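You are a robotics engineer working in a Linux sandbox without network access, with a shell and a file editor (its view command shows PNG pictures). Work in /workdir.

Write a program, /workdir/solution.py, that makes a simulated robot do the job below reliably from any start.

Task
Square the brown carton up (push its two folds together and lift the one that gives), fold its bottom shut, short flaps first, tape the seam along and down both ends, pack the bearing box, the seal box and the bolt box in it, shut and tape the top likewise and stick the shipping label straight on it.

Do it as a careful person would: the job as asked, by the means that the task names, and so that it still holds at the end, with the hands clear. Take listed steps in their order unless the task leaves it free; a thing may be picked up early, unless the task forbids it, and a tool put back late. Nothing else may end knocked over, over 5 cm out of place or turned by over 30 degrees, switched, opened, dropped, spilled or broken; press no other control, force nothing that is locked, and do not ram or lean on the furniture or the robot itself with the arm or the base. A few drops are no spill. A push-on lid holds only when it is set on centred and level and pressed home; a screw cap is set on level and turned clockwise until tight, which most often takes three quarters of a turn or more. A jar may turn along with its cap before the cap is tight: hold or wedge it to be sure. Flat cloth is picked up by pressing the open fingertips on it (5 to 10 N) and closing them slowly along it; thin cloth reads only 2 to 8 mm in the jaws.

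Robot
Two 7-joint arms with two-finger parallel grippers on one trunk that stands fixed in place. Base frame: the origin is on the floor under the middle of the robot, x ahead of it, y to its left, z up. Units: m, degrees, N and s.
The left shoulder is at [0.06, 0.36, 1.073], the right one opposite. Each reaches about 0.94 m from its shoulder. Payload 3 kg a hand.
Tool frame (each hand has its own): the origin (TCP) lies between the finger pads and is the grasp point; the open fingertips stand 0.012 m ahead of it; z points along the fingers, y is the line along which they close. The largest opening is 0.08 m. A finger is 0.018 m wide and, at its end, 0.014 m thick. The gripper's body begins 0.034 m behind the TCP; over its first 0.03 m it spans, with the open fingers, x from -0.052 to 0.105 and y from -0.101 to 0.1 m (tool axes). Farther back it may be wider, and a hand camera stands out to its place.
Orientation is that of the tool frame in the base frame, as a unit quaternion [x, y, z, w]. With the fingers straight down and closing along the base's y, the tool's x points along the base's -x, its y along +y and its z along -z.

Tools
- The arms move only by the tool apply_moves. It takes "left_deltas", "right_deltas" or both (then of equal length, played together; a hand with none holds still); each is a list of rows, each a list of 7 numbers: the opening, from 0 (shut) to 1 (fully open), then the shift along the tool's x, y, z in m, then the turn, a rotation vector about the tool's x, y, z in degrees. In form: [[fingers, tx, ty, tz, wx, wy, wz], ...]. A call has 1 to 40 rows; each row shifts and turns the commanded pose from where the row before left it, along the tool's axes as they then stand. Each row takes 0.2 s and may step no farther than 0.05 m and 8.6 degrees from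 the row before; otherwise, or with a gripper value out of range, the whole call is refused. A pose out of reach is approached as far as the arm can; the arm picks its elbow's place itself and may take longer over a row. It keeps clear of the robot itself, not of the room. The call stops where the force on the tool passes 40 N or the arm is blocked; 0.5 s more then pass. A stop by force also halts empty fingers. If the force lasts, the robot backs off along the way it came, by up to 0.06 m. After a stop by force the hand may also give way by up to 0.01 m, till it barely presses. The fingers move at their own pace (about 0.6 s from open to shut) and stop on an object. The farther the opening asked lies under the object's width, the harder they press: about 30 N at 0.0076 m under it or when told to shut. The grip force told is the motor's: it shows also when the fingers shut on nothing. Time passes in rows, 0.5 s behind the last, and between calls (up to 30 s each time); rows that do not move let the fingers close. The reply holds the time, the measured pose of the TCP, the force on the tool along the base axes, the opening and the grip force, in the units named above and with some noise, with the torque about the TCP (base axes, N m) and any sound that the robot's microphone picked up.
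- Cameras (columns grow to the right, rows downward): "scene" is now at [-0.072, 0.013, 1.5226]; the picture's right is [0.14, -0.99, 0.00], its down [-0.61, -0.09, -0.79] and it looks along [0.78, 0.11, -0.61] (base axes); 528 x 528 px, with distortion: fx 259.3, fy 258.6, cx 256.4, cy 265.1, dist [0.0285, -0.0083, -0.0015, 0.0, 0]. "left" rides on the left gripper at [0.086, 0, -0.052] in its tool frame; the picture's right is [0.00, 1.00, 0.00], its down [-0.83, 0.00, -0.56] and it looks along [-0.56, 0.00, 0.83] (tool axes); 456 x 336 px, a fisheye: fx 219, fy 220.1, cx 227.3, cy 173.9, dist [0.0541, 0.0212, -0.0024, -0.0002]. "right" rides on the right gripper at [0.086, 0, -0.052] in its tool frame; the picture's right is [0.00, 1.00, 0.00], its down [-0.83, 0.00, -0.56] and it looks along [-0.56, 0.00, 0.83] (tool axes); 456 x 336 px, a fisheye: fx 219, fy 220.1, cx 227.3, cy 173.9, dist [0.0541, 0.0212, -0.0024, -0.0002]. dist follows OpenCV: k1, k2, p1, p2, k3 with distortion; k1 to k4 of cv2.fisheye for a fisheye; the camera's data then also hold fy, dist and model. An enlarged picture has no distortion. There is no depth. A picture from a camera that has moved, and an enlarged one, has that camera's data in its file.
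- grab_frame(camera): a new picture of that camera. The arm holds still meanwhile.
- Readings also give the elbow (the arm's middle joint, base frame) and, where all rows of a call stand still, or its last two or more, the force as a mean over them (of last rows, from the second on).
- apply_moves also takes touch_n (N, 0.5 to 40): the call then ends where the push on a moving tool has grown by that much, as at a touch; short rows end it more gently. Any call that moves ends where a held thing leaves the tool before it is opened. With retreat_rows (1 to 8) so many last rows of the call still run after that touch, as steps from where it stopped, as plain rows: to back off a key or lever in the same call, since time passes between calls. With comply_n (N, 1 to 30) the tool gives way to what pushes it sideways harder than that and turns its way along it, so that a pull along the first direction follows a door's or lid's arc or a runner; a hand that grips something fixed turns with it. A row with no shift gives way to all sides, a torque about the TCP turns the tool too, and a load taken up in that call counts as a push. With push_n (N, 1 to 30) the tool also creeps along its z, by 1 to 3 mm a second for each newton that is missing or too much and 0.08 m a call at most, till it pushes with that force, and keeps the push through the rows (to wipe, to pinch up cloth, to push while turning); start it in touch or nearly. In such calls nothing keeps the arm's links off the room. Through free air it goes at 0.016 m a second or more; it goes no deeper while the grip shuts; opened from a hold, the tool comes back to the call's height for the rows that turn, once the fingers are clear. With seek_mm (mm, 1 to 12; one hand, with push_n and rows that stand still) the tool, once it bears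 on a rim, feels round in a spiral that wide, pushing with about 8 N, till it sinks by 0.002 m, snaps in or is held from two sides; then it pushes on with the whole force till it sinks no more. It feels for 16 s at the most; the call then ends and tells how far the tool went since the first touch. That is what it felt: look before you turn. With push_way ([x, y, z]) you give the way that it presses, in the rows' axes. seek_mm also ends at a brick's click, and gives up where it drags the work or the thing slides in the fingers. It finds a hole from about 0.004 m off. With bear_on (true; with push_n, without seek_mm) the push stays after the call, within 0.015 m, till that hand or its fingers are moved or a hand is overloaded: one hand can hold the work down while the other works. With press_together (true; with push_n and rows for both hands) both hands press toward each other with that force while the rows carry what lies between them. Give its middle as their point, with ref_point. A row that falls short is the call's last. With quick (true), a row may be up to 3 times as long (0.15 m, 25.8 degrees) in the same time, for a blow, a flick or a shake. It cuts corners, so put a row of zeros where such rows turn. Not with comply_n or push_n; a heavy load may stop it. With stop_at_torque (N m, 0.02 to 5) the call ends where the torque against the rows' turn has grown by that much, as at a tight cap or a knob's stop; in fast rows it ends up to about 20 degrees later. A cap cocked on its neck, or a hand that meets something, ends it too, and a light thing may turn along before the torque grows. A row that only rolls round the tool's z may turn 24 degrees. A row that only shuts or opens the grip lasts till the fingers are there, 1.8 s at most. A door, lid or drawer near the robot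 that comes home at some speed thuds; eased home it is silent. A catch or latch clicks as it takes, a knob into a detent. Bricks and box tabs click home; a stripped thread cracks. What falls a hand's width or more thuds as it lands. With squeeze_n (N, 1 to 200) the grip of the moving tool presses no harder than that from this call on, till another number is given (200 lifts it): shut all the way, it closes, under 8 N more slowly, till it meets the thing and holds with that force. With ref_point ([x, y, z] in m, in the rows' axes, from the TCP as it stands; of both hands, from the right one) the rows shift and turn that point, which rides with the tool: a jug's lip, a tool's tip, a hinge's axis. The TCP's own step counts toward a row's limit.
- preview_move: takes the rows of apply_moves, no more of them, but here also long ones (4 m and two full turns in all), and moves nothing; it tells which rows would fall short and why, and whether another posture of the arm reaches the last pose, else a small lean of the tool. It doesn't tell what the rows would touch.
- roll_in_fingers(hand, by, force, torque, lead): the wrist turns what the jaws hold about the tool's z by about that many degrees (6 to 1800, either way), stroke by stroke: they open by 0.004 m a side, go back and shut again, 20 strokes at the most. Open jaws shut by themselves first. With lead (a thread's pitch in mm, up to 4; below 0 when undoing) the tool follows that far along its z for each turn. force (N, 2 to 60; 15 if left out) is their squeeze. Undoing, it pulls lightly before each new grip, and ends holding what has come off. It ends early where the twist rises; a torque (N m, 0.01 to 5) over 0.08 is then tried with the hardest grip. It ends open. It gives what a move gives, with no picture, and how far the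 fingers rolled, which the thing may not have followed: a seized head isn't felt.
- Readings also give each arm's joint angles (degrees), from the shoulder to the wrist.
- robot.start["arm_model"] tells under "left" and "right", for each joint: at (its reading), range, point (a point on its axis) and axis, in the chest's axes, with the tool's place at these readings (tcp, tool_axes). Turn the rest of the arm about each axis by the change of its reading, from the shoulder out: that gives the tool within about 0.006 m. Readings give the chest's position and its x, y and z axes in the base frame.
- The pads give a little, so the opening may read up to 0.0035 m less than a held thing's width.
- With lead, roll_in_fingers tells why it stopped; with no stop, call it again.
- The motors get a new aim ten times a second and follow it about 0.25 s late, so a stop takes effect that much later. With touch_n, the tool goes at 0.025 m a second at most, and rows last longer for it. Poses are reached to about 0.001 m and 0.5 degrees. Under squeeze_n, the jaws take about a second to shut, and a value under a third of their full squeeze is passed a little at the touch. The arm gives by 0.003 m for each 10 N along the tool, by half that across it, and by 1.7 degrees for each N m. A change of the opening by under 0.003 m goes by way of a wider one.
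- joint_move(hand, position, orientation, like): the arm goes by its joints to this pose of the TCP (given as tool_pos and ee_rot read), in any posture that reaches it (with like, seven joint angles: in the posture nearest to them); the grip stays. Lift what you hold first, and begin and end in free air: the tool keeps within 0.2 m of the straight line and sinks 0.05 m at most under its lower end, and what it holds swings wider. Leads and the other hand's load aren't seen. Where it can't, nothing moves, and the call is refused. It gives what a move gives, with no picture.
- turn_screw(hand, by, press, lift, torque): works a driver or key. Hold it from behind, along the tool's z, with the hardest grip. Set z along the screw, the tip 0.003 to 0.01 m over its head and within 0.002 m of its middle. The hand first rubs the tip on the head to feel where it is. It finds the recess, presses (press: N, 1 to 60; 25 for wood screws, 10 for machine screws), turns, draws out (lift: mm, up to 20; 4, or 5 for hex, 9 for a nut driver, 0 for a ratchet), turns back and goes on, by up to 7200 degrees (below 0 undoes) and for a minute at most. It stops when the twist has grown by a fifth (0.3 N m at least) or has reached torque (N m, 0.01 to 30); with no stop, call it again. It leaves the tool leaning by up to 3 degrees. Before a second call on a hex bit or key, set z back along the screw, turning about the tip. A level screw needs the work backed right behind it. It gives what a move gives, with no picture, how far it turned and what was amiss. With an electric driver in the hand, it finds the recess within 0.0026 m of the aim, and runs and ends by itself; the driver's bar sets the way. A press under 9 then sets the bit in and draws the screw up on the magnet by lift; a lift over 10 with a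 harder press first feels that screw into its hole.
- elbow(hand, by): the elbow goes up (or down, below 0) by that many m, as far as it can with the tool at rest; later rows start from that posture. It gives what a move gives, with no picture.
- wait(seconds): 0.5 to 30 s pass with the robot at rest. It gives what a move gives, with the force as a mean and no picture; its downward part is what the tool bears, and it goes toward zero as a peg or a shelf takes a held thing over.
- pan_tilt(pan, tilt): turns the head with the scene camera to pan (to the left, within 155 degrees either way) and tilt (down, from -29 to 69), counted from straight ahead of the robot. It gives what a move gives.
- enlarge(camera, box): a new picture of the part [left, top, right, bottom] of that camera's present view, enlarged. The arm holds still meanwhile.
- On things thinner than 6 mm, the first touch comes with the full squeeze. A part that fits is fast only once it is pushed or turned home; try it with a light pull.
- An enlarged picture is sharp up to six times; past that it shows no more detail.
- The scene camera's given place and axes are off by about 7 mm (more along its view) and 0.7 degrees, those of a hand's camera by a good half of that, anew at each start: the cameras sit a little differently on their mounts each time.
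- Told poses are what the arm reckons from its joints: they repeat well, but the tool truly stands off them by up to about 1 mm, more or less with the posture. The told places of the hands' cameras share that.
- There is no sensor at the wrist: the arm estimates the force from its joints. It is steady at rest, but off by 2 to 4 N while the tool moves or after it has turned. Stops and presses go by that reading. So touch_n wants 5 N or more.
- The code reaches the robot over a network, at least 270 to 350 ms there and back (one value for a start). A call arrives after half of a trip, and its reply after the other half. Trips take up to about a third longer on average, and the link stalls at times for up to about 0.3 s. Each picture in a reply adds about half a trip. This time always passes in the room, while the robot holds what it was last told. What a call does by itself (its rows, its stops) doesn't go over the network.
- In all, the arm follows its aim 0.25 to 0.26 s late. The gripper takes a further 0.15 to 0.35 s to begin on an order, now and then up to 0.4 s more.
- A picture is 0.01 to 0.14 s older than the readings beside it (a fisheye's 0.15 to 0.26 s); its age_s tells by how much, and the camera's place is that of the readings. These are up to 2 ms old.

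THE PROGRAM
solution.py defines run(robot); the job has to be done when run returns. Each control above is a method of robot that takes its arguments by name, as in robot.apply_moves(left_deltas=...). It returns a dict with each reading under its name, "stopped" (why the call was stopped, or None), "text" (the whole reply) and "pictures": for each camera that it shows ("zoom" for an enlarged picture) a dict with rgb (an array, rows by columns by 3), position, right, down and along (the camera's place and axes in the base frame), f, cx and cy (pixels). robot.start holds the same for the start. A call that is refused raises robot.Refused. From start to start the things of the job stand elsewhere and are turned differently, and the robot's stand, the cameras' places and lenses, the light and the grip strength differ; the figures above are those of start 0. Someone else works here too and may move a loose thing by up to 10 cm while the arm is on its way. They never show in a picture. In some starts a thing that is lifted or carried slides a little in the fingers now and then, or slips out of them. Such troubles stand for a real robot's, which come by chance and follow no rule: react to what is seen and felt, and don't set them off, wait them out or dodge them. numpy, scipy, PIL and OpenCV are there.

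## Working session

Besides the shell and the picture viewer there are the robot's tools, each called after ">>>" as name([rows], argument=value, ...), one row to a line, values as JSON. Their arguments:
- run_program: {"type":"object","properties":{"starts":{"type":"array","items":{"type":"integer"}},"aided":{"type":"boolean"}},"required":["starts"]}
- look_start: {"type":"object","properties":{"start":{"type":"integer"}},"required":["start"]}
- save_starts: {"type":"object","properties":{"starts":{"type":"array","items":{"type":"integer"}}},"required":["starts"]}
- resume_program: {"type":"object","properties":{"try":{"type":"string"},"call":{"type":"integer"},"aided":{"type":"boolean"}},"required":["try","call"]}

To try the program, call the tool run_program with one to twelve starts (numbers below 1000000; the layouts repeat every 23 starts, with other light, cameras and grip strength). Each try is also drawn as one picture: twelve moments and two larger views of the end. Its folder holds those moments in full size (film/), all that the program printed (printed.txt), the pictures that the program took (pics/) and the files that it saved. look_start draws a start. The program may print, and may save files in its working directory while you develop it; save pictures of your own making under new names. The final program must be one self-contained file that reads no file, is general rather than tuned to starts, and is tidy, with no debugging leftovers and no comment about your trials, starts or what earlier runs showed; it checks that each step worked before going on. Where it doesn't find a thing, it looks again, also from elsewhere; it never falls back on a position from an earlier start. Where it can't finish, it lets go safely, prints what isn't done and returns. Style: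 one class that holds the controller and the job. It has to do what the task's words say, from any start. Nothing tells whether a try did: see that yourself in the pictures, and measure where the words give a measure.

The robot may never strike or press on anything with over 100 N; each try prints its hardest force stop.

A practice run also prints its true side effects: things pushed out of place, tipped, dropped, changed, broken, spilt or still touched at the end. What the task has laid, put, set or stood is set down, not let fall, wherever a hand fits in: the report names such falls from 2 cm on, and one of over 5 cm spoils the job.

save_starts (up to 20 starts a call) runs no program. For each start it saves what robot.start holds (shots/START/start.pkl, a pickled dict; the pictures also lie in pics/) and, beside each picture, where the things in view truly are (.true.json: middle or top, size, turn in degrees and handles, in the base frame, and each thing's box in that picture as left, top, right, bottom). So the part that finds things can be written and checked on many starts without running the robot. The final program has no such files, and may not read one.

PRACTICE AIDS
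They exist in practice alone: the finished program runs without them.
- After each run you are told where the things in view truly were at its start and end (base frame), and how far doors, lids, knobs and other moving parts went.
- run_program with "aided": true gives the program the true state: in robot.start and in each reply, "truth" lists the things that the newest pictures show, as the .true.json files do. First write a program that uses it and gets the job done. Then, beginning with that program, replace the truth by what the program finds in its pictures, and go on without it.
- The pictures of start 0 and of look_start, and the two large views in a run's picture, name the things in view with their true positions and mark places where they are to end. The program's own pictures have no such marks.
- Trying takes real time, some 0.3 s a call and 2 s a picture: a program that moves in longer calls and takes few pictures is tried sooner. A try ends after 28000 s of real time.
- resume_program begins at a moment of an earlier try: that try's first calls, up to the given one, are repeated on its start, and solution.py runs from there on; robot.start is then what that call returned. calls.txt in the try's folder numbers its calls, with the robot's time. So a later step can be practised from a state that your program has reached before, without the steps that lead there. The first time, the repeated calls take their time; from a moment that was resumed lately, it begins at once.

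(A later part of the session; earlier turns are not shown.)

>>> run_program(starts=[138,139,140,141,142,143,144,145,146,147,148,149])

```text
start 138: the program ran to its end; ended at 1238 s after 566 calls; force stops 0; side effects: none; picture: runs/083_start138/film.png
truly, at the start (base frame, m): bearing box middle [0.608, 0.341, 0.752], turned -78.0 degrees; brown carton inside top [0.63, 0.071, 0.818], turned -89.0 degrees; seal box middle [0.603, 0.251, 0.75], turned -85.0 degrees; bolt box middle [0.924, 0.163, 0.757], turned -101.0 degrees; shipping label middle [0.768, 0.316, 0.815], turned -56.0 degrees; brown carton back bottom flap middle [0.589, -0.08, 0.751], turned to 0.0 degrees (shut 90.0, open 0.0); brown carton left bottom flap middle [0.589, 0.1, 0.748], turned to 0.0 degrees (shut 90.0, open 0.0); brown carton back wall middle [0.678, -0.078, 0.751], turned to 178.0 degrees (shut 90.0, open 0.0); brown carton front bottom flap middle [0.585, 0.07, 0.742], turned to 0.0 degrees (shut 90.0, open 0.0); brown carton left wall middle [0.673, 0.102, 0.748], turned to 2.0 degrees (shut 90.0, open 0.0); brown carton back top flap middle [0.766, -0.076, 0.751], turned to 0.0 degrees (shut 90.0, open 0.0); label feeder middle [0.79, 0.331, 0.777], turned -56.0 degrees; brown carton left top flap middle [0.758, 0.104, 0.748], turned to 0.0 degrees (shut 90.0, open 0.0); brown carton front top flap middle [0.763, 0.074, 0.742], turned to 0.0 degrees (shut 90.0, open 0.0)
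truly, at the end (base frame, m): brown carton middle [0.624, -0.131, 0.793], turned 150.0 degrees; shipping label middle [0.676, -0.032, 0.845], turned -121.0 degrees; brown carton left top flap middle [0.718, -0.099, 0.839], turned to 89.7 degrees (shut 90.0, open 0.0); brown carton right top flap middle [0.601, -0.027, 0.839], turned to 89.7 degrees (shut 90.0, open 0.0); brown carton front top flap middle [0.643, -0.098, 0.843], turned to 90.0 degrees (shut 90.0, open 0.0); brown carton back top flap middle [0.677, -0.028, 0.843], turned to 90.0 degrees (shut 90.0, open 0.0); brown carton right wall middle [0.568, -0.008, 0.792], turned to 87.5 degrees (shut 90.0, open 0.0); brown carton left wall middle [0.752, -0.117, 0.792], turned to 87.5 degrees (shut 90.0, open 0.0); brown carton back wall middle [0.696, 0.005, 0.792], turned to 92.5 degrees (shut 90.0, open 0.0); blue tape gun middle [0.858, -0.37, 0.769], turned 2.0 degrees
truly, parts that move: brown carton back bottom flap turns from 90 (shut) to 0 (open) degrees: 0 at the start, 0 to 90.3 on the way, 89.9 at the end; brown carton left bottom flap turns from 90 (shut) to 0 (open) degrees: 0 at the start, 0 to 110.1 on the way, 89.7 at the end; brown carton back wall turns from 90 (shut) to 0 (open) degrees: 178 at the start, 45 to 178 on the way, 92.5 at the end; brown carton front bottom flap turns from 90 (shut) to 0 (open) degrees: 0 at the start, 0 to 90.4 on the way, 89.9 at the end; brown carton left wall turns from 90 (shut) to 0 (open) degrees: 2 at the start, 2 to 135 on the way, 87.5 at the end; brown carton back top flap turns from 90 (shut) to 0 (open) degrees: 0 at the start, -77.6 to 90.3 on the way, 90 at the end; brown carton left top flap turns from 90 (shut) to 0 (open) degrees: 0 at the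 start, -74.8 to 107.4 on the way, 89.7 at the end; brown carton front top flap turns from 90 (shut) to 0 (open) degrees: 0 at the start, -77.9 to 90.4 on the way, 90 at the end
The carton is packed, taped and labelled.

start 139: the program ran to its end; ended at 1268 s after 601 calls; force stops 1, the hardest at 40 N; side effects: none; picture: runs/083_start139/film.png
truly, at the start (base frame, m): brown carton middle [0.667, 0.076, 0.742], turned -89.0 degrees; bearing box middle [0.609, 0.339, 0.752], turned -65.0 degrees; brown carton inside top [0.622, 0.076, 0.818], turned -89.0 degrees; seal box middle [0.66, 0.25, 0.75], turned -120.0 degrees; bolt box middle [0.894, 0.222, 0.757], turned -91.0 degrees; shipping label middle [0.788, 0.394, 0.815], turned -128.0 degrees; brown carton back bottom flap middle [0.581, -0.075, 0.751], turned to 0.0 degrees (shut 90.0, open 0.0); brown carton front bottom flap middle [0.578, 0.075, 0.742], turned to 0.0 degrees (shut 90.0, open 0.0); brown carton back wall middle [0.669, -0.074, 0.751], turned to 178.0 degrees (shut 90.0, open 0.0); brown carton left bottom flap middle [0.582, 0.105, 0.748], turned to 0.0 degrees (shut 90.0, open 0.0); brown carton left wall middle [0.667, 0.106, 0.748], turned to 2.0 degrees (shut 90.0, open 0.0); brown carton back top flap middle [0.758, -0.072, 0.751], turned to 0.0 degrees (shut 90.0, open 0.0); brown carton front top flap middle [0.756, 0.078, 0.742], turned to 0.0 degrees (shut 90.0, open 0.0); brown carton left top flap middle [0.751, 0.108, 0.748], turned to 0.0 degrees (shut 90.0, open 0.0); label feeder middle [0.809, 0.378, 0.777], turned -128.0 degrees
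truly, at the end (base frame, m): brown carton middle [0.622, -0.13, 0.793], turned 149.0 degrees; shipping label middle [0.675, -0.03, 0.845], turned -120.0 degrees; brown carton left top flap middle [0.717, -0.098, 0.839], turned to 89.7 degrees (shut 90.0, open 0.0); brown carton right top flap middle [0.6, -0.025, 0.839], turned to 89.7 degrees (shut 90.0, open 0.0); brown carton front top flap middle [0.641, -0.097, 0.843], turned to 90.0 degrees (shut 90.0, open 0.0); brown carton back top flap middle [0.675, -0.027, 0.843], turned to 90.0 degrees (shut 90.0, open 0.0); brown carton left wall middle [0.75, -0.116, 0.792], turned to 87.4 degrees (shut 90.0, open 0.0); brown carton right wall middle [0.567, -0.007, 0.792], turned to 87.4 degrees (shut 90.0, open 0.0); brown carton back wall middle [0.695, 0.006, 0.792], turned to 92.6 degrees (shut 90.0, open 0.0); blue tape gun middle [0.802, -0.324, 0.769], turned 37.0 degrees
truly, parts that move: brown carton back bottom flap turns from 90 (shut) to 0 (open) degrees: 0 at the start, 0 to 90.3 on the way, 89.9 at the end; brown carton front bottom flap turns from 90 (shut) to 0 (open) degrees: 0 at the start, 0 to 90.4 on the way, 89.9 at the end; brown carton back wall turns from 90 (shut) to 0 (open) degrees: 178 at the start, 45 to 178 on the way, 92.6 at the end; brown carton left bottom flap turns from 90 (shut) to 0 (open) degrees: 0 at the start, 0 to 108.7 on the way, 89.7 at the end; brown carton left wall turns from 90 (shut) to 0 (open) degrees: 2 at the start, 2 to 135 on the way, 87.4 at the end; brown carton back top flap turns from 90 (shut) to 0 (open) degrees: 0 at the start, -78 to 90.3 on the way, 90 at the end; brown carton front top flap turns from 90 (shut) to 0 (open) degrees: 0 at the start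, -78.5 to 90.4 on the way, 90 at the end; brown carton left top flap turns from 90 (shut) to 0 (open) degrees: 0 at the start, -74.5 to 107.3 on the way, 89.7 at the end
Setback in squaring the carton up: stopped in row 25 (right hand): the force on the tool passed its limit at 40 N (the readings are from after the stop); the commanded pose is now the measured one
The carton is packed, taped and labelled.

start 140: the program ran to its end; ended at 1295 s after 581 calls; force stops 0; side effects: none; picture: runs/083_start140/film.png
truly, at the start (base frame, m): bearing box middle [0.654, 0.355, 0.752], turned -101.0 degrees; brown carton inside top [0.698, 0.035, 0.818], turned -102.0 degrees; seal box middle [0.601, 0.225, 0.75], turned -121.0 degrees; bolt box middle [0.922, 0.173, 0.757], turned -86.0 degrees; shipping label middle [0.788, 0.367, 0.815], turned -62.0 degrees; brown carton back bottom flap middle [0.625, -0.103, 0.751], turned to 0.0 degrees (shut 90.0, open 0.0); brown carton right bottom flap middle [0.622, -0.133, 0.744], turned to -0.0 degrees (shut 90.0, open 0.0); brown carton back wall middle [0.712, -0.121, 0.751], turned to 178.0 degrees (shut 90.0, open 0.0); brown carton front bottom flap middle [0.655, 0.044, 0.742], turned to 0.0 degrees (shut 90.0, open 0.0); brown carton left bottom flap middle [0.665, 0.072, 0.748], turned to 0.0 degrees (shut 90.0, open 0.0); brown carton back top flap middle [0.799, -0.139, 0.751], turned to 0.0 degrees (shut 90.0, open 0.0); brown carton left wall middle [0.748, 0.055, 0.748], turned to 2.0 degrees (shut 90.0, open 0.0)
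truly, at the end (base frame, m): brown carton middle [0.624, -0.131, 0.793], turned 150.0 degrees; shipping label middle [0.677, -0.034, 0.845], turned -121.0 degrees; brown carton left top flap middle [0.719, -0.099, 0.839], turned to 89.7 degrees (shut 90.0, open 0.0); brown carton front top flap middle [0.644, -0.098, 0.843], turned to 90.0 degrees (shut 90.0, open 0.0); brown carton right top flap middle [0.602, -0.027, 0.839], turned to 89.7 degrees (shut 90.0, open 0.0); brown carton back top flap middle [0.677, -0.028, 0.843], turned to 90.0 degrees (shut 90.0, open 0.0); brown carton left wall middle [0.753, -0.117, 0.792], turned to 87.5 degrees (shut 90.0, open 0.0); brown carton right wall middle [0.569, -0.009, 0.792], turned to 87.5 degrees (shut 90.0, open 0.0); brown carton back wall middle [0.697, 0.005, 0.792], turned to 92.5 degrees (shut 90.0, open 0.0); blue tape gun middle [0.836, -0.391, 0.769], turned 4.0 degrees
truly, parts that move: brown carton back bottom flap turns from 90 (shut) to 0 (open) degrees: 0 at the start, 0 to 90.3 on the way, 89.9 at the end; brown carton right bottom flap turns from 90 (shut) to 0 (open) degrees: -0 at the start, -0 to 110.3 on the way, 89.7 at the end; brown carton back wall turns from 90 (shut) to 0 (open) degrees: 178 at the start, 45 to 178 on the way, 92.5 at the end; brown carton front bottom flap turns from 90 (shut) to 0 (open) degrees: 0 at the start, 0 to 90.4 on the way, 89.9 at the end; brown carton left bottom flap turns from 90 (shut) to 0 (open) degrees: 0 at the start, 0 to 107.8 on the way, 89.7 at the end; brown carton back top flap turns from 90 (shut) to 0 (open) degrees: 0 at the start, -77.6 to 90.3 on the way, 90 at the end; brown carton left wall turns from 90 (shut) to 0 (open) degrees: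 2 at the start, 2 to 135 on the way, 87.5 at the end; brown carton left top flap turns from 90 (shut) to 0 (open) degrees: 0 at the start, -74.5 to 106.4 on the way, 89.7 at the end
The carton is packed, taped and labelled.

start 141: the program ran to its end; ended at 1230 s after 575 calls; force stops 0; side effects: none; picture: runs/083_start141/film.png
truly, at the start (base frame, m): bearing box middle [0.669, 0.358, 0.752], turned -86.0 degrees; brown carton inside top [0.631, 0.051, 0.818], turned -98.0 degrees; seal box middle [0.623, 0.212, 0.75], turned -89.0 degrees; bolt box middle [0.901, 0.151, 0.757], turned -84.0 degrees; shipping label middle [0.76, 0.254, 0.815], turned -98.0 degrees; brown carton back wall middle [0.656, -0.103, 0.751], turned to 178.0 degrees (shut 90.0, open 0.0); brown carton back top flap middle [0.744, -0.115, 0.751], turned to 0.0 degrees (shut 90.0, open 0.0); brown carton right bottom flap middle [0.568, -0.122, 0.744], turned to -0.0 degrees (shut 90.0, open 0.0); brown carton back bottom flap middle [0.568, -0.092, 0.751], turned to 0.0 degrees (shut 90.0, open 0.0); blue tape gun middle [0.781, -0.34, 0.769], turned 10.0 degrees; brown carton front top flap middle [0.764, 0.033, 0.742], turned to 0.0 degrees (shut 90.0, open 0.0); brown carton left wall middle [0.679, 0.075, 0.748], turned to 2.0 degrees (shut 90.0, open 0.0); brown carton front bottom flap middle [0.587, 0.057, 0.742], turned to 0.0 degrees (shut 90.0, open 0.0); brown carton left top flap middle [0.764, 0.064, 0.748], turned to 0.0 degrees (shut 90.0, open 0.0); brown carton left bottom flap middle [0.595, 0.086, 0.748], turned to 0.0 degrees (shut 90.0, open 0.0); label feeder middle [0.786, 0.25, 0.777], turned -98.0 degrees
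truly, at the end (base frame, m): brown carton middle [0.624, -0.131, 0.793], turned 150.0 degrees; shipping label middle [0.676, -0.033, 0.845], turned -120.0 degrees; brown carton left top flap middle [0.719, -0.099, 0.839], turned to 89.7 degrees (shut 90.0, open 0.0); brown carton front top flap middle [0.644, -0.098, 0.843], turned to 90.0 degrees (shut 90.0, open 0.0); brown carton right top flap middle [0.602, -0.028, 0.839], turned to 89.7 degrees (shut 90.0, open 0.0); brown carton back top flap middle [0.677, -0.028, 0.843], turned to 90.0 degrees (shut 90.0, open 0.0); brown carton right wall middle [0.568, -0.01, 0.792], turned to 87.5 degrees (shut 90.0, open 0.0); brown carton left wall middle [0.753, -0.117, 0.792], turned to 87.5 degrees (shut 90.0, open 0.0); brown carton back wall middle [0.696, 0.005, 0.792], turned to 92.5 degrees (shut 90.0, open 0.0); blue tape gun middle [0.782, -0.341, 0.769], turned 10.0 degrees; label feeder middle [0.786, 0.25, 0.777], turned -98.0 degrees
truly, parts that move: brown carton back wall turns from 90 (shut) to 0 (open) degrees: 178 at the start, 45 to 178 on the way, 92.5 at the end; brown carton back top flap turns from 90 (shut) to 0 (open) degrees: 0 at the start, -78.2 to 90.3 on the way, 90 at the end; brown carton right bottom flap turns from 90 (shut) to 0 (open) degrees: -0 at the start, -0 to 109.2 on the way, 89.7 at the end; brown carton back bottom flap turns from 90 (shut) to 0 (open) degrees: 0 at the start, -0.1 to 90.3 on the way, 89.9 at the end; brown carton front top flap turns from 90 (shut) to 0 (open) degrees: 0 at the start, -78.3 to 90.4 on the way, 90 at the end; brown carton left wall turns from 90 (shut) to 0 (open) degrees: 2 at the start, 2 to 135 on the way, 87.5 at the end; brown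 carton front bottom flap turns from 90 (shut) to 0 (open) degrees: 0 at the start, 0 to 90.4 on the way, 89.9 at the end; brown carton left top flap turns from 90 (shut) to 0 (open) degrees: 0 at the start, -74.6 to 107.3 on the way, 89.7 at the end
Setback in sticking the label on: joint_move was refused: it found no way there; nothing moved
The carton is packed, taped and labelled.

start 142: the program ran to its end; ended at 1197 s after 573 calls; force stops 0; side effects: none; picture: runs/083_start142/film.png
truly, at the start (base frame, m): brown carton middle [0.643, 0.065, 0.742], turned -90.0 degrees; bearing box middle [0.713, 0.386, 0.752], turned -73.0 degrees; brown carton inside top [0.599, 0.065, 0.818], turned -90.0 degrees; seal box middle [0.637, 0.227, 0.75], turned -79.0 degrees; bolt box middle [0.897, 0.247, 0.757], turned -80.0 degrees; shipping label middle [0.749, 0.267, 0.815], turned -100.0 degrees; brown carton back bottom flap middle [0.555, -0.085, 0.751], turned to 0.0 degrees (shut 90.0, open 0.0); brown carton front bottom flap middle [0.555, 0.065, 0.742], turned to 0.0 degrees (shut 90.0, open 0.0); brown carton left bottom flap middle [0.558, 0.095, 0.748], turned to 0.0 degrees (shut 90.0, open 0.0); label feeder middle [0.775, 0.263, 0.777], turned -100.0 degrees; brown carton back wall middle [0.644, -0.085, 0.751], turned to 178.0 degrees (shut 90.0, open 0.0); brown carton left wall middle [0.643, 0.096, 0.748], turned to 2.0 degrees (shut 90.0, open 0.0); brown carton left top flap middle [0.728, 0.096, 0.748], turned to 0.0 degrees (shut 90.0, open 0.0); brown carton back top flap middle [0.733, -0.084, 0.751], turned to 0.0 degrees (shut 90.0, open 0.0)
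truly, at the end (base frame, m): brown carton middle [0.624, -0.13, 0.793], turned 150.0 degrees; shipping label middle [0.676, -0.031, 0.845], turned -120.0 degrees; brown carton left top flap middle [0.719, -0.098, 0.839], turned to 89.7 degrees (shut 90.0, open 0.0); brown carton right top flap middle [0.601, -0.026, 0.839], turned to 89.7 degrees (shut 90.0, open 0.0); brown carton front top flap middle [0.644, -0.097, 0.843], turned to 90.0 degrees (shut 90.0, open 0.0); brown carton back top flap middle [0.677, -0.027, 0.843], turned to 90.0 degrees (shut 90.0, open 0.0); brown carton right wall middle [0.568, -0.009, 0.792], turned to 87.5 degrees (shut 90.0, open 0.0); brown carton left wall middle [0.753, -0.116, 0.792], turned to 87.5 degrees (shut 90.0, open 0.0); brown carton back wall middle [0.696, 0.006, 0.792], turned to 92.5 degrees (shut 90.0, open 0.0); blue tape gun middle [0.753, -0.344, 0.769], turned 3.0 degrees; label feeder middle [0.775, 0.263, 0.777], turned -100.0 degrees; leaflet middle [1.047, -0.111, 0.873], turned -88.0 degrees
truly, parts that move: brown carton back bottom flap turns from 90 (shut) to 0 (open) degrees: 0 at the start, 0 to 90.3 on the way, 89.9 at the end; brown carton front bottom flap turns from 90 (shut) to 0 (open) degrees: 0 at the start, 0 to 90.4 on the way, 89.9 at the end; brown carton left bottom flap turns from 90 (shut) to 0 (open) degrees: 0 at the start, 0 to 108.8 on the way, 89.7 at the end; brown carton back wall turns from 90 (shut) to 0 (open) degrees: 178 at the start, 45 to 178 on the way, 92.5 at the end; brown carton left wall turns from 90 (shut) to 0 (open) degrees: 2 at the start, 2 to 135 on the way, 87.5 at the end; brown carton left top flap turns from 90 (shut) to 0 (open) degrees: 0 at the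 start, -75 to 108.1 on the way, 89.7 at the end; brown carton back top flap turns from 90 (shut) to 0 (open) degrees: 0 at the start, -77.8 to 90.3 on the way, 90 at the end; brown carton front top flap turns from 90 (shut) to 0 (open) degrees: 0 at the start, -78.4 to 90.4 on the way, 90 at the end
The carton is packed, taped and labelled.

start 143: the program ran to its end; ended at 1247 s after 582 calls; force stops 0; side effects: none; picture: runs/083_start143/film.png
truly, at the start (base frame, m): brown carton middle [0.667, 0.054, 0.742], turned -71.0 degrees; bearing box middle [0.779, 0.391, 0.752], turned -92.0 degrees; brown carton inside top [0.625, 0.04, 0.818], turned -71.0 degrees; seal box middle [0.748, 0.278, 0.75], turned -64.0 degrees; bolt box middle [0.908, 0.168, 0.757], turned -105.0 degrees; shipping label middle [0.917, 0.313, 0.815], turned -101.0 degrees; brown carton back bottom flap middle [0.631, -0.116, 0.751], turned to 0.0 degrees (shut 90.0, open 0.0); brown carton back wall middle [0.715, -0.088, 0.751], turned to 178.0 degrees (shut 90.0, open 0.0); blue tape gun middle [0.796, -0.343, 0.769], turned 6.0 degrees; brown carton back top flap middle [0.799, -0.059, 0.751], turned to 0.0 degrees (shut 90.0, open 0.0); brown carton front bottom flap middle [0.583, 0.026, 0.742], turned to 0.0 degrees (shut 90.0, open 0.0); brown carton left bottom flap middle [0.577, 0.056, 0.748], turned to 0.0 degrees (shut 90.0, open 0.0); brown carton left wall middle [0.657, 0.083, 0.748], turned to 2.0 degrees (shut 90.0, open 0.0); brown carton front top flap middle [0.751, 0.083, 0.742], turned to 0.0 degrees (shut 90.0, open 0.0); brown carton left top flap middle [0.738, 0.11, 0.748], turned to 0.0 degrees (shut 90.0, open 0.0)
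truly, at the end (base frame, m): brown carton middle [0.623, -0.13, 0.792], turned 150.0 degrees; shipping label middle [0.675, -0.032, 0.845], turned -121.0 degrees; brown carton left top flap middle [0.718, -0.098, 0.839], turned to 89.7 degrees (shut 90.0, open 0.0); brown carton right top flap middle [0.601, -0.027, 0.839], turned to 89.7 degrees (shut 90.0, open 0.0); brown carton front top flap middle [0.642, -0.097, 0.843], turned to 90.0 degrees (shut 90.0, open 0.0); brown carton back top flap middle [0.676, -0.027, 0.843], turned to 90.0 degrees (shut 90.0, open 0.0); brown carton left wall middle [0.752, -0.116, 0.792], turned to 87.8 degrees (shut 90.0, open 0.0); brown carton right wall middle [0.567, -0.008, 0.792], turned to 87.8 degrees (shut 90.0, open 0.0); brown carton back wall middle [0.695, 0.006, 0.792], turned to 92.2 degrees (shut 90.0, open 0.0); blue tape gun middle [0.795, -0.342, 0.769], turned 6.0 degrees
truly, parts that move: brown carton back bottom flap turns from 90 (shut) to 0 (open) degrees: 0 at the start, 0 to 90.3 on the way, 90 at the end; brown carton back wall turns from 90 (shut) to 0 (open) degrees: 178 at the start, 45 to 178 on the way, 92.2 at the end; brown carton back top flap turns from 90 (shut) to 0 (open) degrees: 0 at the start, -77.4 to 90.3 on the way, 90 at the end; brown carton front bottom flap turns from 90 (shut) to 0 (open) degrees: 0 at the start, 0 to 90.4 on the way, 89.9 at the end; brown carton left bottom flap turns from 90 (shut) to 0 (open) degrees: 0 at the start, 0 to 109.9 on the way, 89.7 at the end; brown carton left wall turns from 90 (shut) to 0 (open) degrees: 2 at the start, 2 to 135 on the way, 87.8 at the end; brown carton front top flap turns from 90 (shut) to 0 (open) degrees: 0 at the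 start, -78.3 to 90.4 on the way, 90 at the end; brown carton left top flap turns from 90 (shut) to 0 (open) degrees: 0 at the start, -75.3 to 106.5 on the way, 89.7 at the end
The carton is packed, taped and labelled.

start 144: the program ran to its end; ended at 1269 s after 585 calls; force stops 0; side effects: none; picture: runs/083_start144/film.png
truly, at the start (base frame, m): brown carton middle [0.667, 0.03, 0.742], turned -77.0 degrees; bearing box middle [0.671, 0.323, 0.752], turned -65.0 degrees; brown carton inside top [0.624, 0.02, 0.818], turned -77.0 degrees; seal box middle [0.788, 0.245, 0.75], turned -123.0 degrees; bolt box middle [0.917, 0.191, 0.757], turned -104.0 degrees; shipping label middle [0.787, 0.389, 0.815], turned -85.0 degrees; brown carton back bottom flap middle [0.615, -0.136, 0.751], turned to 0.0 degrees (shut 90.0, open 0.0); brown carton back wall middle [0.702, -0.116, 0.751], turned to 178.0 degrees (shut 90.0, open 0.0); brown carton back top flap middle [0.788, -0.095, 0.751], turned to 0.0 degrees (shut 90.0, open 0.0); brown carton front bottom flap middle [0.581, 0.009, 0.742], turned to 0.0 degrees (shut 90.0, open 0.0); brown carton left bottom flap middle [0.578, 0.04, 0.748], turned to 0.0 degrees (shut 90.0, open 0.0); blue tape gun middle [0.801, -0.372, 0.769], turned 24.0 degrees; brown carton left wall middle [0.66, 0.059, 0.748], turned to 2.0 degrees (shut 90.0, open 0.0); brown carton front top flap middle [0.754, 0.051, 0.742], turned to 0.0 degrees (shut 90.0, open 0.0); brown carton left top flap middle [0.743, 0.079, 0.748], turned to 0.0 degrees (shut 90.0, open 0.0)
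truly, at the end (base frame, m): brown carton middle [0.623, -0.131, 0.793], turned 150.0 degrees; shipping label middle [0.675, -0.033, 0.845], turned -121.0 degrees; brown carton left top flap middle [0.718, -0.098, 0.839], turned to 89.7 degrees (shut 90.0, open 0.0); brown carton front top flap middle [0.642, -0.097, 0.843], turned to 90.0 degrees (shut 90.0, open 0.0); brown carton right top flap middle [0.6, -0.027, 0.839], turned to 89.7 degrees (shut 90.0, open 0.0); brown carton back top flap middle [0.676, -0.028, 0.843], turned to 90.0 degrees (shut 90.0, open 0.0); brown carton left wall middle [0.751, -0.116, 0.792], turned to 87.6 degrees (shut 90.0, open 0.0); brown carton right wall middle [0.567, -0.009, 0.792], turned to 87.6 degrees (shut 90.0, open 0.0); brown carton back wall middle [0.695, 0.005, 0.792], turned to 92.4 degrees (shut 90.0, open 0.0); blue tape gun middle [0.8, -0.369, 0.769], turned 24.0 degrees
truly, parts that move: brown carton back bottom flap turns from 90 (shut) to 0 (open) degrees: 0 at the start, -0.1 to 90.3 on the way, 89.9 at the end; brown carton back wall turns from 90 (shut) to 0 (open) degrees: 178 at the start, 45 to 178 on the way, 92.4 at the end; brown carton back top flap turns from 90 (shut) to 0 (open) degrees: 0 at the start, -77.4 to 90.3 on the way, 90 at the end; brown carton front bottom flap turns from 90 (shut) to 0 (open) degrees: 0 at the start, -0.2 to 90.4 on the way, 89.9 at the end; brown carton left bottom flap turns from 90 (shut) to 0 (open) degrees: 0 at the start, 0 to 107.8 on the way, 89.7 at the end; brown carton left wall turns from 90 (shut) to 0 (open) degrees: 2 at the start, 2 to 135 on the way, 87.6 at the end; brown carton front top flap turns from 90 (shut) to 0 (open) degrees: 0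 at the start, -77.5 to 90.4 on the way, 90 at the end; brown carton left top flap turns from 90 (shut) to 0 (open) degrees: 0 at the start, -75 to 106.1 on the way, 89.7 at the end
The carton is packed, taped and labelled.

start 145: the program ran to its end; ended at 1232 s after 568 calls; force stops 0; side effects: none; picture: runs/083_start145/film.png
truly, at the start (base frame, m): bearing box middle [0.659, 0.328, 0.752], turned -95.0 degrees; brown carton inside top [0.68, 0.029, 0.818], turned -94.0 degrees; seal box middle [0.658, 0.219, 0.75], turned -99.0 degrees; bolt box middle [0.922, 0.163, 0.757], turned -95.0 degrees; shipping label middle [0.751, 0.272, 0.815], turned -81.0 degrees; brown carton back bottom flap middle [0.624, -0.118, 0.751], turned to 0.0 degrees (shut 90.0, open 0.0); brown carton back wall middle [0.713, -0.124, 0.751], turned to 178.0 degrees (shut 90.0, open 0.0); brown carton back top flap middle [0.802, -0.131, 0.751], turned to 0.0 degrees (shut 90.0, open 0.0); brown carton front bottom flap middle [0.636, 0.032, 0.742], turned to 0.0 degrees (shut 90.0, open 0.0); brown carton left bottom flap middle [0.642, 0.062, 0.748], turned to 0.0 degrees (shut 90.0, open 0.0); brown carton left wall middle [0.727, 0.055, 0.748], turned to 2.0 degrees (shut 90.0, open 0.0); brown carton front top flap middle [0.813, 0.018, 0.742], turned to 0.0 degrees (shut 90.0, open 0.0); label feeder middle [0.777, 0.276, 0.777], turned -81.0 degrees; brown carton left top flap middle [0.812, 0.049, 0.748], turned to 0.0 degrees (shut 90.0, open 0.0); blue tape gun middle [0.81, -0.353, 0.769], turned 2.0 degrees
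truly, at the end (base frame, m): brown carton middle [0.622, -0.131, 0.793], turned 150.0 degrees; shipping label middle [0.673, -0.034, 0.845], turned -120.0 degrees; brown carton left top flap middle [0.717, -0.099, 0.839], turned to 89.7 degrees (shut 90.0, open 0.0); brown carton front top flap middle [0.641, -0.098, 0.843], turned to 90.0 degrees (shut 90.0, open 0.0); brown carton right top flap middle [0.599, -0.027, 0.839], turned to 89.7 degrees (shut 90.0, open 0.0); brown carton back top flap middle [0.675, -0.028, 0.843], turned to 90.1 degrees (shut 90.0, open 0.0); brown carton left wall middle [0.75, -0.117, 0.792], turned to 87.5 degrees (shut 90.0, open 0.0); brown carton right wall middle [0.566, -0.009, 0.792], turned to 87.5 degrees (shut 90.0, open 0.0); brown carton back wall middle [0.694, 0.005, 0.792], turned to 92.5 degrees (shut 90.0, open 0.0); blue tape gun middle [0.81, -0.352, 0.769], turned 3.0 degrees; label feeder middle [0.777, 0.276, 0.777], turned -81.0 degrees
truly, parts that move: brown carton back bottom flap turns from 90 (shut) to 0 (open) degrees: 0 at the start, 0 to 90.3 on the way, 89.9 at the end; brown carton back wall turns from 90 (shut) to 0 (open) degrees: 178 at the start, 45 to 178 on the way, 92.5 at the end; brown carton back top flap turns from 90 (shut) to 0 (open) degrees: 0 at the start, -78.3 to 90.3 on the way, 90.1 at the end; brown carton front bottom flap turns from 90 (shut) to 0 (open) degrees: 0 at the start, 0 to 90.4 on the way, 89.9 at the end; brown carton left bottom flap turns from 90 (shut) to 0 (open) degrees: 0 at the start, 0 to 109.6 on the way, 89.7 at the end; brown carton left wall turns from 90 (shut) to 0 (open) degrees: 2 at the start, 2 to 135 on the way, 87.5 at the end; brown carton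 front top flap turns from 90 (shut) to 0 (open) degrees: 0 at the start, -79.2 to 90.4 on the way, 90 at the end; brown carton left top flap turns from 90 (shut) to 0 (open) degrees: 0 at the start, -75.5 to 108.1 on the way, 89.7 at the end
The carton is packed, taped and labelled.

start 146: the program ran to its end; ended at 1341 s after 626 calls; force stops 0; side effects: none; picture: runs/083_start146/film.png
truly, at the start (base frame, m): bearing box middle [0.65, 0.34, 0.752], turned -93.0 degrees; brown carton inside top [0.685, 0.06, 0.818], turned -90.0 degrees; seal box middle [0.66, 0.24, 0.75], turned -86.0 degrees; bolt box middle [0.91, 0.175, 0.757], turned -93.0 degrees; shipping label middle [0.815, 0.335, 0.815], turned -90.0 degrees; brown carton back bottom flap middle [0.641, -0.09, 0.751], turned to 0.0 degrees (shut 90.0, open 0.0); brown carton front bottom flap middle [0.641, 0.06, 0.742], turned to 0.0 degrees (shut 90.0, open 0.0); brown carton left bottom flap middle [0.645, 0.09, 0.748], turned to 0.0 degrees (shut 90.0, open 0.0); brown carton back wall middle [0.73, -0.09, 0.751], turned to 178.0 degrees (shut 90.0, open 0.0); brown carton left wall middle [0.73, 0.09, 0.748], turned to 2.0 degrees (shut 90.0, open 0.0); brown carton back top flap middle [0.819, -0.09, 0.751], turned to 0.0 degrees (shut 90.0, open 0.0)
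truly, at the end (base frame, m): brown carton middle [0.624, -0.129, 0.793], turned 151.0 degrees; shipping label middle [0.675, -0.03, 0.845], turned -119.0 degrees; brown carton left top flap middle [0.718, -0.095, 0.839], turned to 89.7 degrees (shut 90.0, open 0.0); brown carton right top flap middle [0.599, -0.026, 0.839], turned to 89.7 degrees (shut 90.0, open 0.0); brown carton front top flap middle [0.642, -0.096, 0.843], turned to 90.0 degrees (shut 90.0, open 0.0); brown carton back top flap middle [0.674, -0.025, 0.843], turned to 90.0 degrees (shut 90.0, open 0.0); brown carton right wall middle [0.565, -0.008, 0.792], turned to 87.5 degrees (shut 90.0, open 0.0); brown carton left wall middle [0.752, -0.112, 0.792], turned to 87.5 degrees (shut 90.0, open 0.0); brown carton back wall middle [0.693, 0.008, 0.792], turned to 92.5 degrees (shut 90.0, open 0.0); blue tape gun middle [0.754, -0.353, 0.769], turned 11.0 degrees
truly, parts that move: brown carton back bottom flap turns from 90 (shut) to 0 (open) degrees: 0 at the start, -0.2 to 90.3 on the way, 89.9 at the end; brown carton front bottom flap turns from 90 (shut) to 0 (open) degrees: 0 at the start, -0.3 to 90.4 on the way, 89.9 at the end; brown carton left bottom flap turns from 90 (shut) to 0 (open) degrees: 0 at the start, 0 to 111.2 on the way, 89.7 at the end; brown carton back wall turns from 90 (shut) to 0 (open) degrees: 178 at the start, 45 to 178 on the way, 92.5 at the end; brown carton left wall turns from 90 (shut) to 0 (open) degrees: 2 at the start, 2 to 135 on the way, 87.5 at the end; brown carton back top flap turns from 90 (shut) to 0 (open) degrees: 0 at the start, -77.9 to 90.3 on the way, 90 at the end; brown carton right bottom flap turns from 90 (shut) to 0 (open) degrees: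 -0 at the start, -0 to 107.5 on the way, 89.7 at the end; brown carton left top flap turns from 90 (shut) to 0 (open) degrees: 0 at the start, -74.5 to 105.8 on the way, 89.7 at the end
Setback in taking the tape gun: stopped in row 32 (right hand): the held thing left the tool; the commanded pose is now the measured one
The carton is packed, taped and labelled.

start 147: the program ran to its end; ended at 1299 s after 594 calls; force stops 0; side effects: none; picture: runs/083_start147/film.png
truly, at the start (base frame, m): brown carton middle [0.73, 0.06, 0.742], turned -90.0 degrees; bearing box middle [0.65, 0.34, 0.752], turned -93.0 degrees; brown carton inside top [0.685, 0.06, 0.818], turned -90.0 degrees; seal box middle [0.66, 0.24, 0.75], turned -86.0 degrees; bolt box middle [0.91, 0.175, 0.757], turned -93.0 degrees; shipping label middle [0.815, 0.335, 0.815], turned -90.0 degrees; brown carton back bottom flap middle [0.641, -0.09, 0.751], turned to 0.0 degrees (shut 90.0, open 0.0); brown carton back wall middle [0.73, -0.09, 0.751], turned to 178.0 degrees (shut 90.0, open 0.0); brown carton front bottom flap middle [0.641, 0.06, 0.742], turned to 0.0 degrees (shut 90.0, open 0.0); brown carton back top flap middle [0.819, -0.09, 0.751], turned to 0.0 degrees (shut 90.0, open 0.0); brown carton left bottom flap middle [0.645, 0.09, 0.748], turned to 0.0 degrees (shut 90.0, open 0.0); brown carton left wall middle [0.73, 0.09, 0.748], turned to 2.0 degrees (shut 90.0, open 0.0); brown carton front top flap middle [0.819, 0.06, 0.742], turned to 0.0 degrees (shut 90.0, open 0.0); blue tape gun middle [0.754, -0.356, 0.769], turned 10.0 degrees; brown carton left top flap middle [0.815, 0.09, 0.748], turned to 0.0 degrees (shut 90.0, open 0.0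); label feeder middle [0.841, 0.335, 0.777], turned -90.0 degrees
truly, at the end (base frame, m): brown carton middle [0.623, -0.13, 0.792], turned 150.0 degrees; shipping label middle [0.674, -0.034, 0.845], turned -120.0 degrees; brown carton left top flap middle [0.718, -0.098, 0.839], turned to 89.7 degrees (shut 90.0, open 0.0); brown carton front top flap middle [0.642, -0.097, 0.843], turned to 90.0 degrees (shut 90.0, open 0.0); brown carton right top flap middle [0.6, -0.027, 0.839], turned to 89.7 degrees (shut 90.0, open 0.0); brown carton back top flap middle [0.676, -0.027, 0.843], turned to 90.0 degrees (shut 90.0, open 0.0); brown carton left wall middle [0.752, -0.116, 0.792], turned to 87.5 degrees (shut 90.0, open 0.0); brown carton right wall middle [0.567, -0.009, 0.792], turned to 87.5 degrees (shut 90.0, open 0.0); brown carton back wall middle [0.695, 0.006, 0.792], turned to 92.5 degrees (shut 90.0, open 0.0); blue tape gun middle [0.754, -0.355, 0.769], turned 11.0 degrees
truly, parts that move: brown carton back bottom flap turns from 90 (shut) to 0 (open) degrees: 0 at the start, -0.1 to 90.3 on the way, 90 at the end; brown carton back wall turns from 90 (shut) to 0 (open) degrees: 178 at the start, 45 to 178 on the way, 92.5 at the end; brown carton front bottom flap turns from 90 (shut) to 0 (open) degrees: 0 at the start, -0.1 to 90.4 on the way, 89.9 at the end; brown carton back top flap turns from 90 (shut) to 0 (open) degrees: 0 at the start, -76.2 to 90.3 on the way, 90 at the end; brown carton left bottom flap turns from 90 (shut) to 0 (open) degrees: 0 at the start, 0 to 106.5 on the way, 89.7 at the end; brown carton left wall turns from 90 (shut) to 0 (open) degrees: 2 at the start, 2 to 135 on the way, 87.5 at the end; brown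 carton front top flap turns from 90 (shut) to 0 (open) degrees: 0 at the start, -78 to 90.4 on the way, 90 at the end; brown carton left top flap turns from 90 (shut) to 0 (open) degrees: 0 at the start, -74.8 to 106.7 on the way, 89.7 at the end
The carton is packed, taped and labelled.

start 148: the program ran to its end; ended at 1343 s after 622 calls; force stops 0; side effects: none; picture: runs/083_start148/film.png
truly, at the start (base frame, m): brown carton middle [0.73, 0.06, 0.742], turned -90.0 degrees; bearing box middle [0.65, 0.34, 0.752], turned -93.0 degrees; brown carton inside top [0.685, 0.06, 0.818], turned -90.0 degrees; seal box middle [0.66, 0.24, 0.75], turned -86.0 degrees; bolt box middle [0.91, 0.175, 0.757], turned -93.0 degrees; shipping label middle [0.815, 0.335, 0.815], turned -90.0 degrees; brown carton back bottom flap middle [0.641, -0.09, 0.751], turned to 0.0 degrees (shut 90.0, open 0.0); brown carton front bottom flap middle [0.641, 0.06, 0.742], turned to 0.0 degrees (shut 90.0, open 0.0); brown carton left bottom flap middle [0.645, 0.09, 0.748], turned to 0.0 degrees (shut 90.0, open 0.0); brown carton back wall middle [0.73, -0.09, 0.751], turned to 178.0 degrees (shut 90.0, open 0.0); brown carton left wall middle [0.73, 0.09, 0.748], turned to 2.0 degrees (shut 90.0, open 0.0); label feeder middle [0.841, 0.335, 0.777], turned -90.0 degrees; brown carton back top flap middle [0.819, -0.09, 0.751], turned to 0.0 degrees (shut 90.0, open 0.0); brown carton front top flap middle [0.819, 0.06, 0.742], turned to 0.0 degrees (shut 90.0, open 0.0); brown carton left top flap middle [0.815, 0.09, 0.748], turned to 0.0 degrees (shut 90.0, open 0.0)
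truly, at the end (base frame, m): brown carton middle [0.622, -0.13, 0.793], turned 150.0 degrees; shipping label middle [0.677, -0.03, 0.845], turned -121.0 degrees; brown carton left top flap middle [0.717, -0.098, 0.839], turned to 89.7 degrees (shut 90.0, open 0.0); brown carton right top flap middle [0.6, -0.026, 0.839], turned to 89.7 degrees (shut 90.0, open 0.0); brown carton front top flap middle [0.642, -0.097, 0.843], turned to 90.0 degrees (shut 90.0, open 0.0); brown carton back top flap middle [0.675, -0.027, 0.843], turned to 90.0 degrees (shut 90.0, open 0.0); brown carton left wall middle [0.751, -0.115, 0.792], turned to 87.5 degrees (shut 90.0, open 0.0); brown carton right wall middle [0.566, -0.008, 0.792], turned to 87.5 degrees (shut 90.0, open 0.0); brown carton back wall middle [0.694, 0.006, 0.792], turned to 92.5 degrees (shut 90.0, open 0.0); blue tape gun middle [0.753, -0.356, 0.769], turned 11.0 degrees
truly, parts that move: brown carton back bottom flap turns from 90 (shut) to 0 (open) degrees: 0 at the start, 0 to 90.3 on the way, 89.9 at the end; brown carton front bottom flap turns from 90 (shut) to 0 (open) degrees: 0 at the start, 0 to 90.4 on the way, 89.9 at the end; brown carton left bottom flap turns from 90 (shut) to 0 (open) degrees: 0 at the start, 0 to 111.5 on the way, 89.7 at the end; brown carton back wall turns from 90 (shut) to 0 (open) degrees: 178 at the start, 45 to 178 on the way, 92.5 at the end; brown carton left wall turns from 90 (shut) to 0 (open) degrees: 2 at the start, 2 to 135 on the way, 87.5 at the end; brown carton back top flap turns from 90 (shut) to 0 (open) degrees: 0 at the start, -78.3 to 90.3 on the way, 90 at the end; brown carton front top flap turns from 90 (shut) to 0 (open) degrees: 0 at the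 start, -78.3 to 90.4 on the way, 90 at the end; brown carton left top flap turns from 90 (shut) to 0 (open) degrees: 0 at the start, -75 to 107 on the way, 89.7 at the end
Setback in taking the tape gun: stopped in row 32 (right hand): the held thing left the tool; the commanded pose is now the measured one
Setback in packing the bolt box: the bolt box has moved
The carton is packed, taped and labelled.

start 149: the program ran to its end; ended at 1338 s after 635 calls; force stops 0; side effects: none; picture: runs/083_start149/film.png
truly, at the start (base frame, m): brown carton middle [0.73, 0.06, 0.742], turned -90.0 degrees; bearing box middle [0.65, 0.34, 0.752], turned -93.0 degrees; brown carton inside top [0.685, 0.06, 0.818], turned -90.0 degrees; seal box middle [0.66, 0.24, 0.75], turned -86.0 degrees; bolt box middle [0.91, 0.175, 0.757], turned -93.0 degrees; shipping label middle [0.815, 0.335, 0.815], turned -90.0 degrees; brown carton back bottom flap middle [0.641, -0.09, 0.751], turned to 0.0 degrees (shut 90.0, open 0.0); brown carton back wall middle [0.73, -0.09, 0.751], turned to 178.0 degrees (shut 90.0, open 0.0); brown carton back top flap middle [0.819, -0.09, 0.751], turned to 0.0 degrees (shut 90.0, open 0.0); brown carton front bottom flap middle [0.641, 0.06, 0.742], turned to 0.0 degrees (shut 90.0, open 0.0); brown carton left bottom flap middle [0.645, 0.09, 0.748], turned to 0.0 degrees (shut 90.0, open 0.0); blue tape gun middle [0.754, -0.356, 0.769], turned 10.0 degrees; brown carton left wall middle [0.73, 0.09, 0.748], turned to 2.0 degrees (shut 90.0, open 0.0); brown carton front top flap middle [0.819, 0.06, 0.742], turned to 0.0 degrees (shut 90.0, open 0.0); brown carton left top flap middle [0.815, 0.09, 0.748],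 turned to 0.0 degrees (shut 90.0, open 0.0)
truly, at the end (base frame, m): brown carton middle [0.625, -0.13, 0.793], turned 150.0 degrees; shipping label middle [0.678, -0.03, 0.845], turned -120.0 degrees; brown carton left top flap middle [0.72, -0.097, 0.839], turned to 89.7 degrees (shut 90.0, open 0.0); brown carton front top flap middle [0.644, -0.097, 0.843], turned to 90.0 degrees (shut 90.0, open 0.0); brown carton right top flap middle [0.602, -0.026, 0.839], turned to 89.7 degrees (shut 90.0, open 0.0); brown carton back top flap middle [0.677, -0.027, 0.843], turned to 90.0 degrees (shut 90.0, open 0.0); brown carton left wall middle [0.753, -0.115, 0.792], turned to 87.7 degrees (shut 90.0, open 0.0); brown carton right wall middle [0.568, -0.008, 0.792], turned to 87.7 degrees (shut 90.0, open 0.0); brown carton back wall middle [0.696, 0.006, 0.792], turned to 92.3 degrees (shut 90.0, open 0.0); blue tape gun middle [0.754, -0.354, 0.769], turned 11.0 degrees
truly, parts that move: brown carton back bottom flap turns from 90 (shut) to 0 (open) degrees: 0 at the start, -0.1 to 90.3 on the way, 89.9 at the end; brown carton back wall turns from 90 (shut) to 0 (open) degrees: 178 at the start, 45 to 178 on the way, 92.3 at the end; brown carton back top flap turns from 90 (shut) to 0 (open) degrees: 0 at the start, -77.3 to 90.3 on the way, 90 at the end; brown carton front bottom flap turns from 90 (shut) to 0 (open) degrees: 0 at the start, 0 to 90.4 on the way, 89.9 at the end; brown carton left bottom flap turns from 90 (shut) to 0 (open) degrees: 0 at the start, 0 to 106.9 on the way, 89.7 at the end; brown carton left wall turns from 90 (shut) to 0 (open) degrees: 2 at the start, 2 to 135 on the way, 87.7 at the end; brown carton front top flap turns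 from 90 (shut) to 0 (open) degrees: 0 at the start, -77.4 to 90.3 on the way, 90 at the end; brown carton left top flap turns from 90 (shut) to 0 (open) degrees: 0 at the start, -74.7 to 106.4 on the way, 89.7 at the end
Setback in packing the bolt box: the bolt box cannot be gripped
The carton is packed, taped and labelled.
```

```bash
cd /workdir && cp solution.py /tmp/bak/solution_083.py && rm -rf /tmp/bak/src083 && cp -r src /tmp/bak/src083 && cat dev/check.py && ls runs | tail -15 && wc -l solution.py
```

```text
import sys,glob,json,os,numpy as np,cv2
from PIL import Image, ImageDraw
def rect(f,target,size=200,span=0.34):
    c=json.load(open(f[:-4]+'.json')); im=np.array(Image.open(f).convert('RGB'))
    p=np.array(c['position']); R=np.array([c['right'],c['down'],c['along']])
    a=np.array(target)-p; d=np.linalg.norm(a); a/=d
    r=np.cross(a,[0,0,1.]); r/=np.linalg.norm(r); dn=np.cross(a,r)
    u=np.linspace(-.5,.5,size)*span/d
    rays=(a+u[None,:,None]*r+u[:,None,None]*dn)@R.T
    rho=np.hypot(rays[...,0],rays[...,1]); th=np.arctan2(rho,rays[...,2]); k=c['dist']
    td=th*(1+k[0]*th**2+k[1]*th**4+k[2]*th**6+k[3]*th**8)
    x=c['cx']+c['f']*td*rays[...,0]/rho; y=c['cy']+c['fy']*td*rays[...,1]/rho
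    o=cv2.remap(im,x.astype('f4'),y.astype('f4'),cv2.INTER_CUBIC).astype('f4')
    return np.uint8(np.clip(o*min(2.2,215/np.percentile(o,97)),0,255))
def row(d,size):
    fs=sorted(glob.glob(d+'/pics/*.png')); n=[(int(os.path.basename(f)[:3]),os.path.basename(f)[4:-4]) for f in fs]
    tri=[i for i in range(len(n)-3) if [k for _,k in n[i:i+4]]==['left','right','right','left'] and n[i+2][0]-n[i][0]==3]
    packs=[i for i in range(1,len(n)-2) if [k for _,k in n[i-1:i+3]]==['left','zoom','left','right'] and n[i-2][1]=='left']
    b=[i for i in tri if i<packs[0]][-1]; t=tri[-1]; p=packs[-1]+1
    last=[i for i in range(len(n)-1) if [k for _,k in n[i:i+2]]==['left','right']][-1]
    up,dn=(.66,-.06,.82),(.66,-.06,.89)
    tiles=[rect(fs[b],dn,size,.28),rect(fs[b+2],dn,size,.28),rect(fs[p+1],(.648,-.052,.8),size,.26),rect(fs[t],up,size,.28),rect(fs[t+2],up,size,.28),rect(fs[last],up,size,.28)]
    im=Image.fromarray(np.hstack(tiles)); ImageDraw.Draw(im).text((3,3),d.split('start')[-1],fill=(255,255,0)); return np.array(im)
ds=[glob.glob(f'runs/{sys.argv[1]}_start{s}')[0] for s in sys.argv[2:]]
Image.fromarray(np.vstack([row(d,250) for d in ds])).save('/tmp/m.png')
080_start70
081_start70
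082_start70
083_start138
083_start139
083_start140
083_start141
083_start142
083_start143
083_start144
083_start145
083_start146
083_start147
083_start148
083_start149
1822 solution.py
```

```bash
cd /workdir && python3 dev/check.py 083 138 139 140 141 142 143 && cp /tmp/m.png /tmp/m1.png && python3 dev/check.py 083 144 145 146 147 148 149 && cp /tmp/m.png /tmp/m2.png
```

```text
(no output)
```

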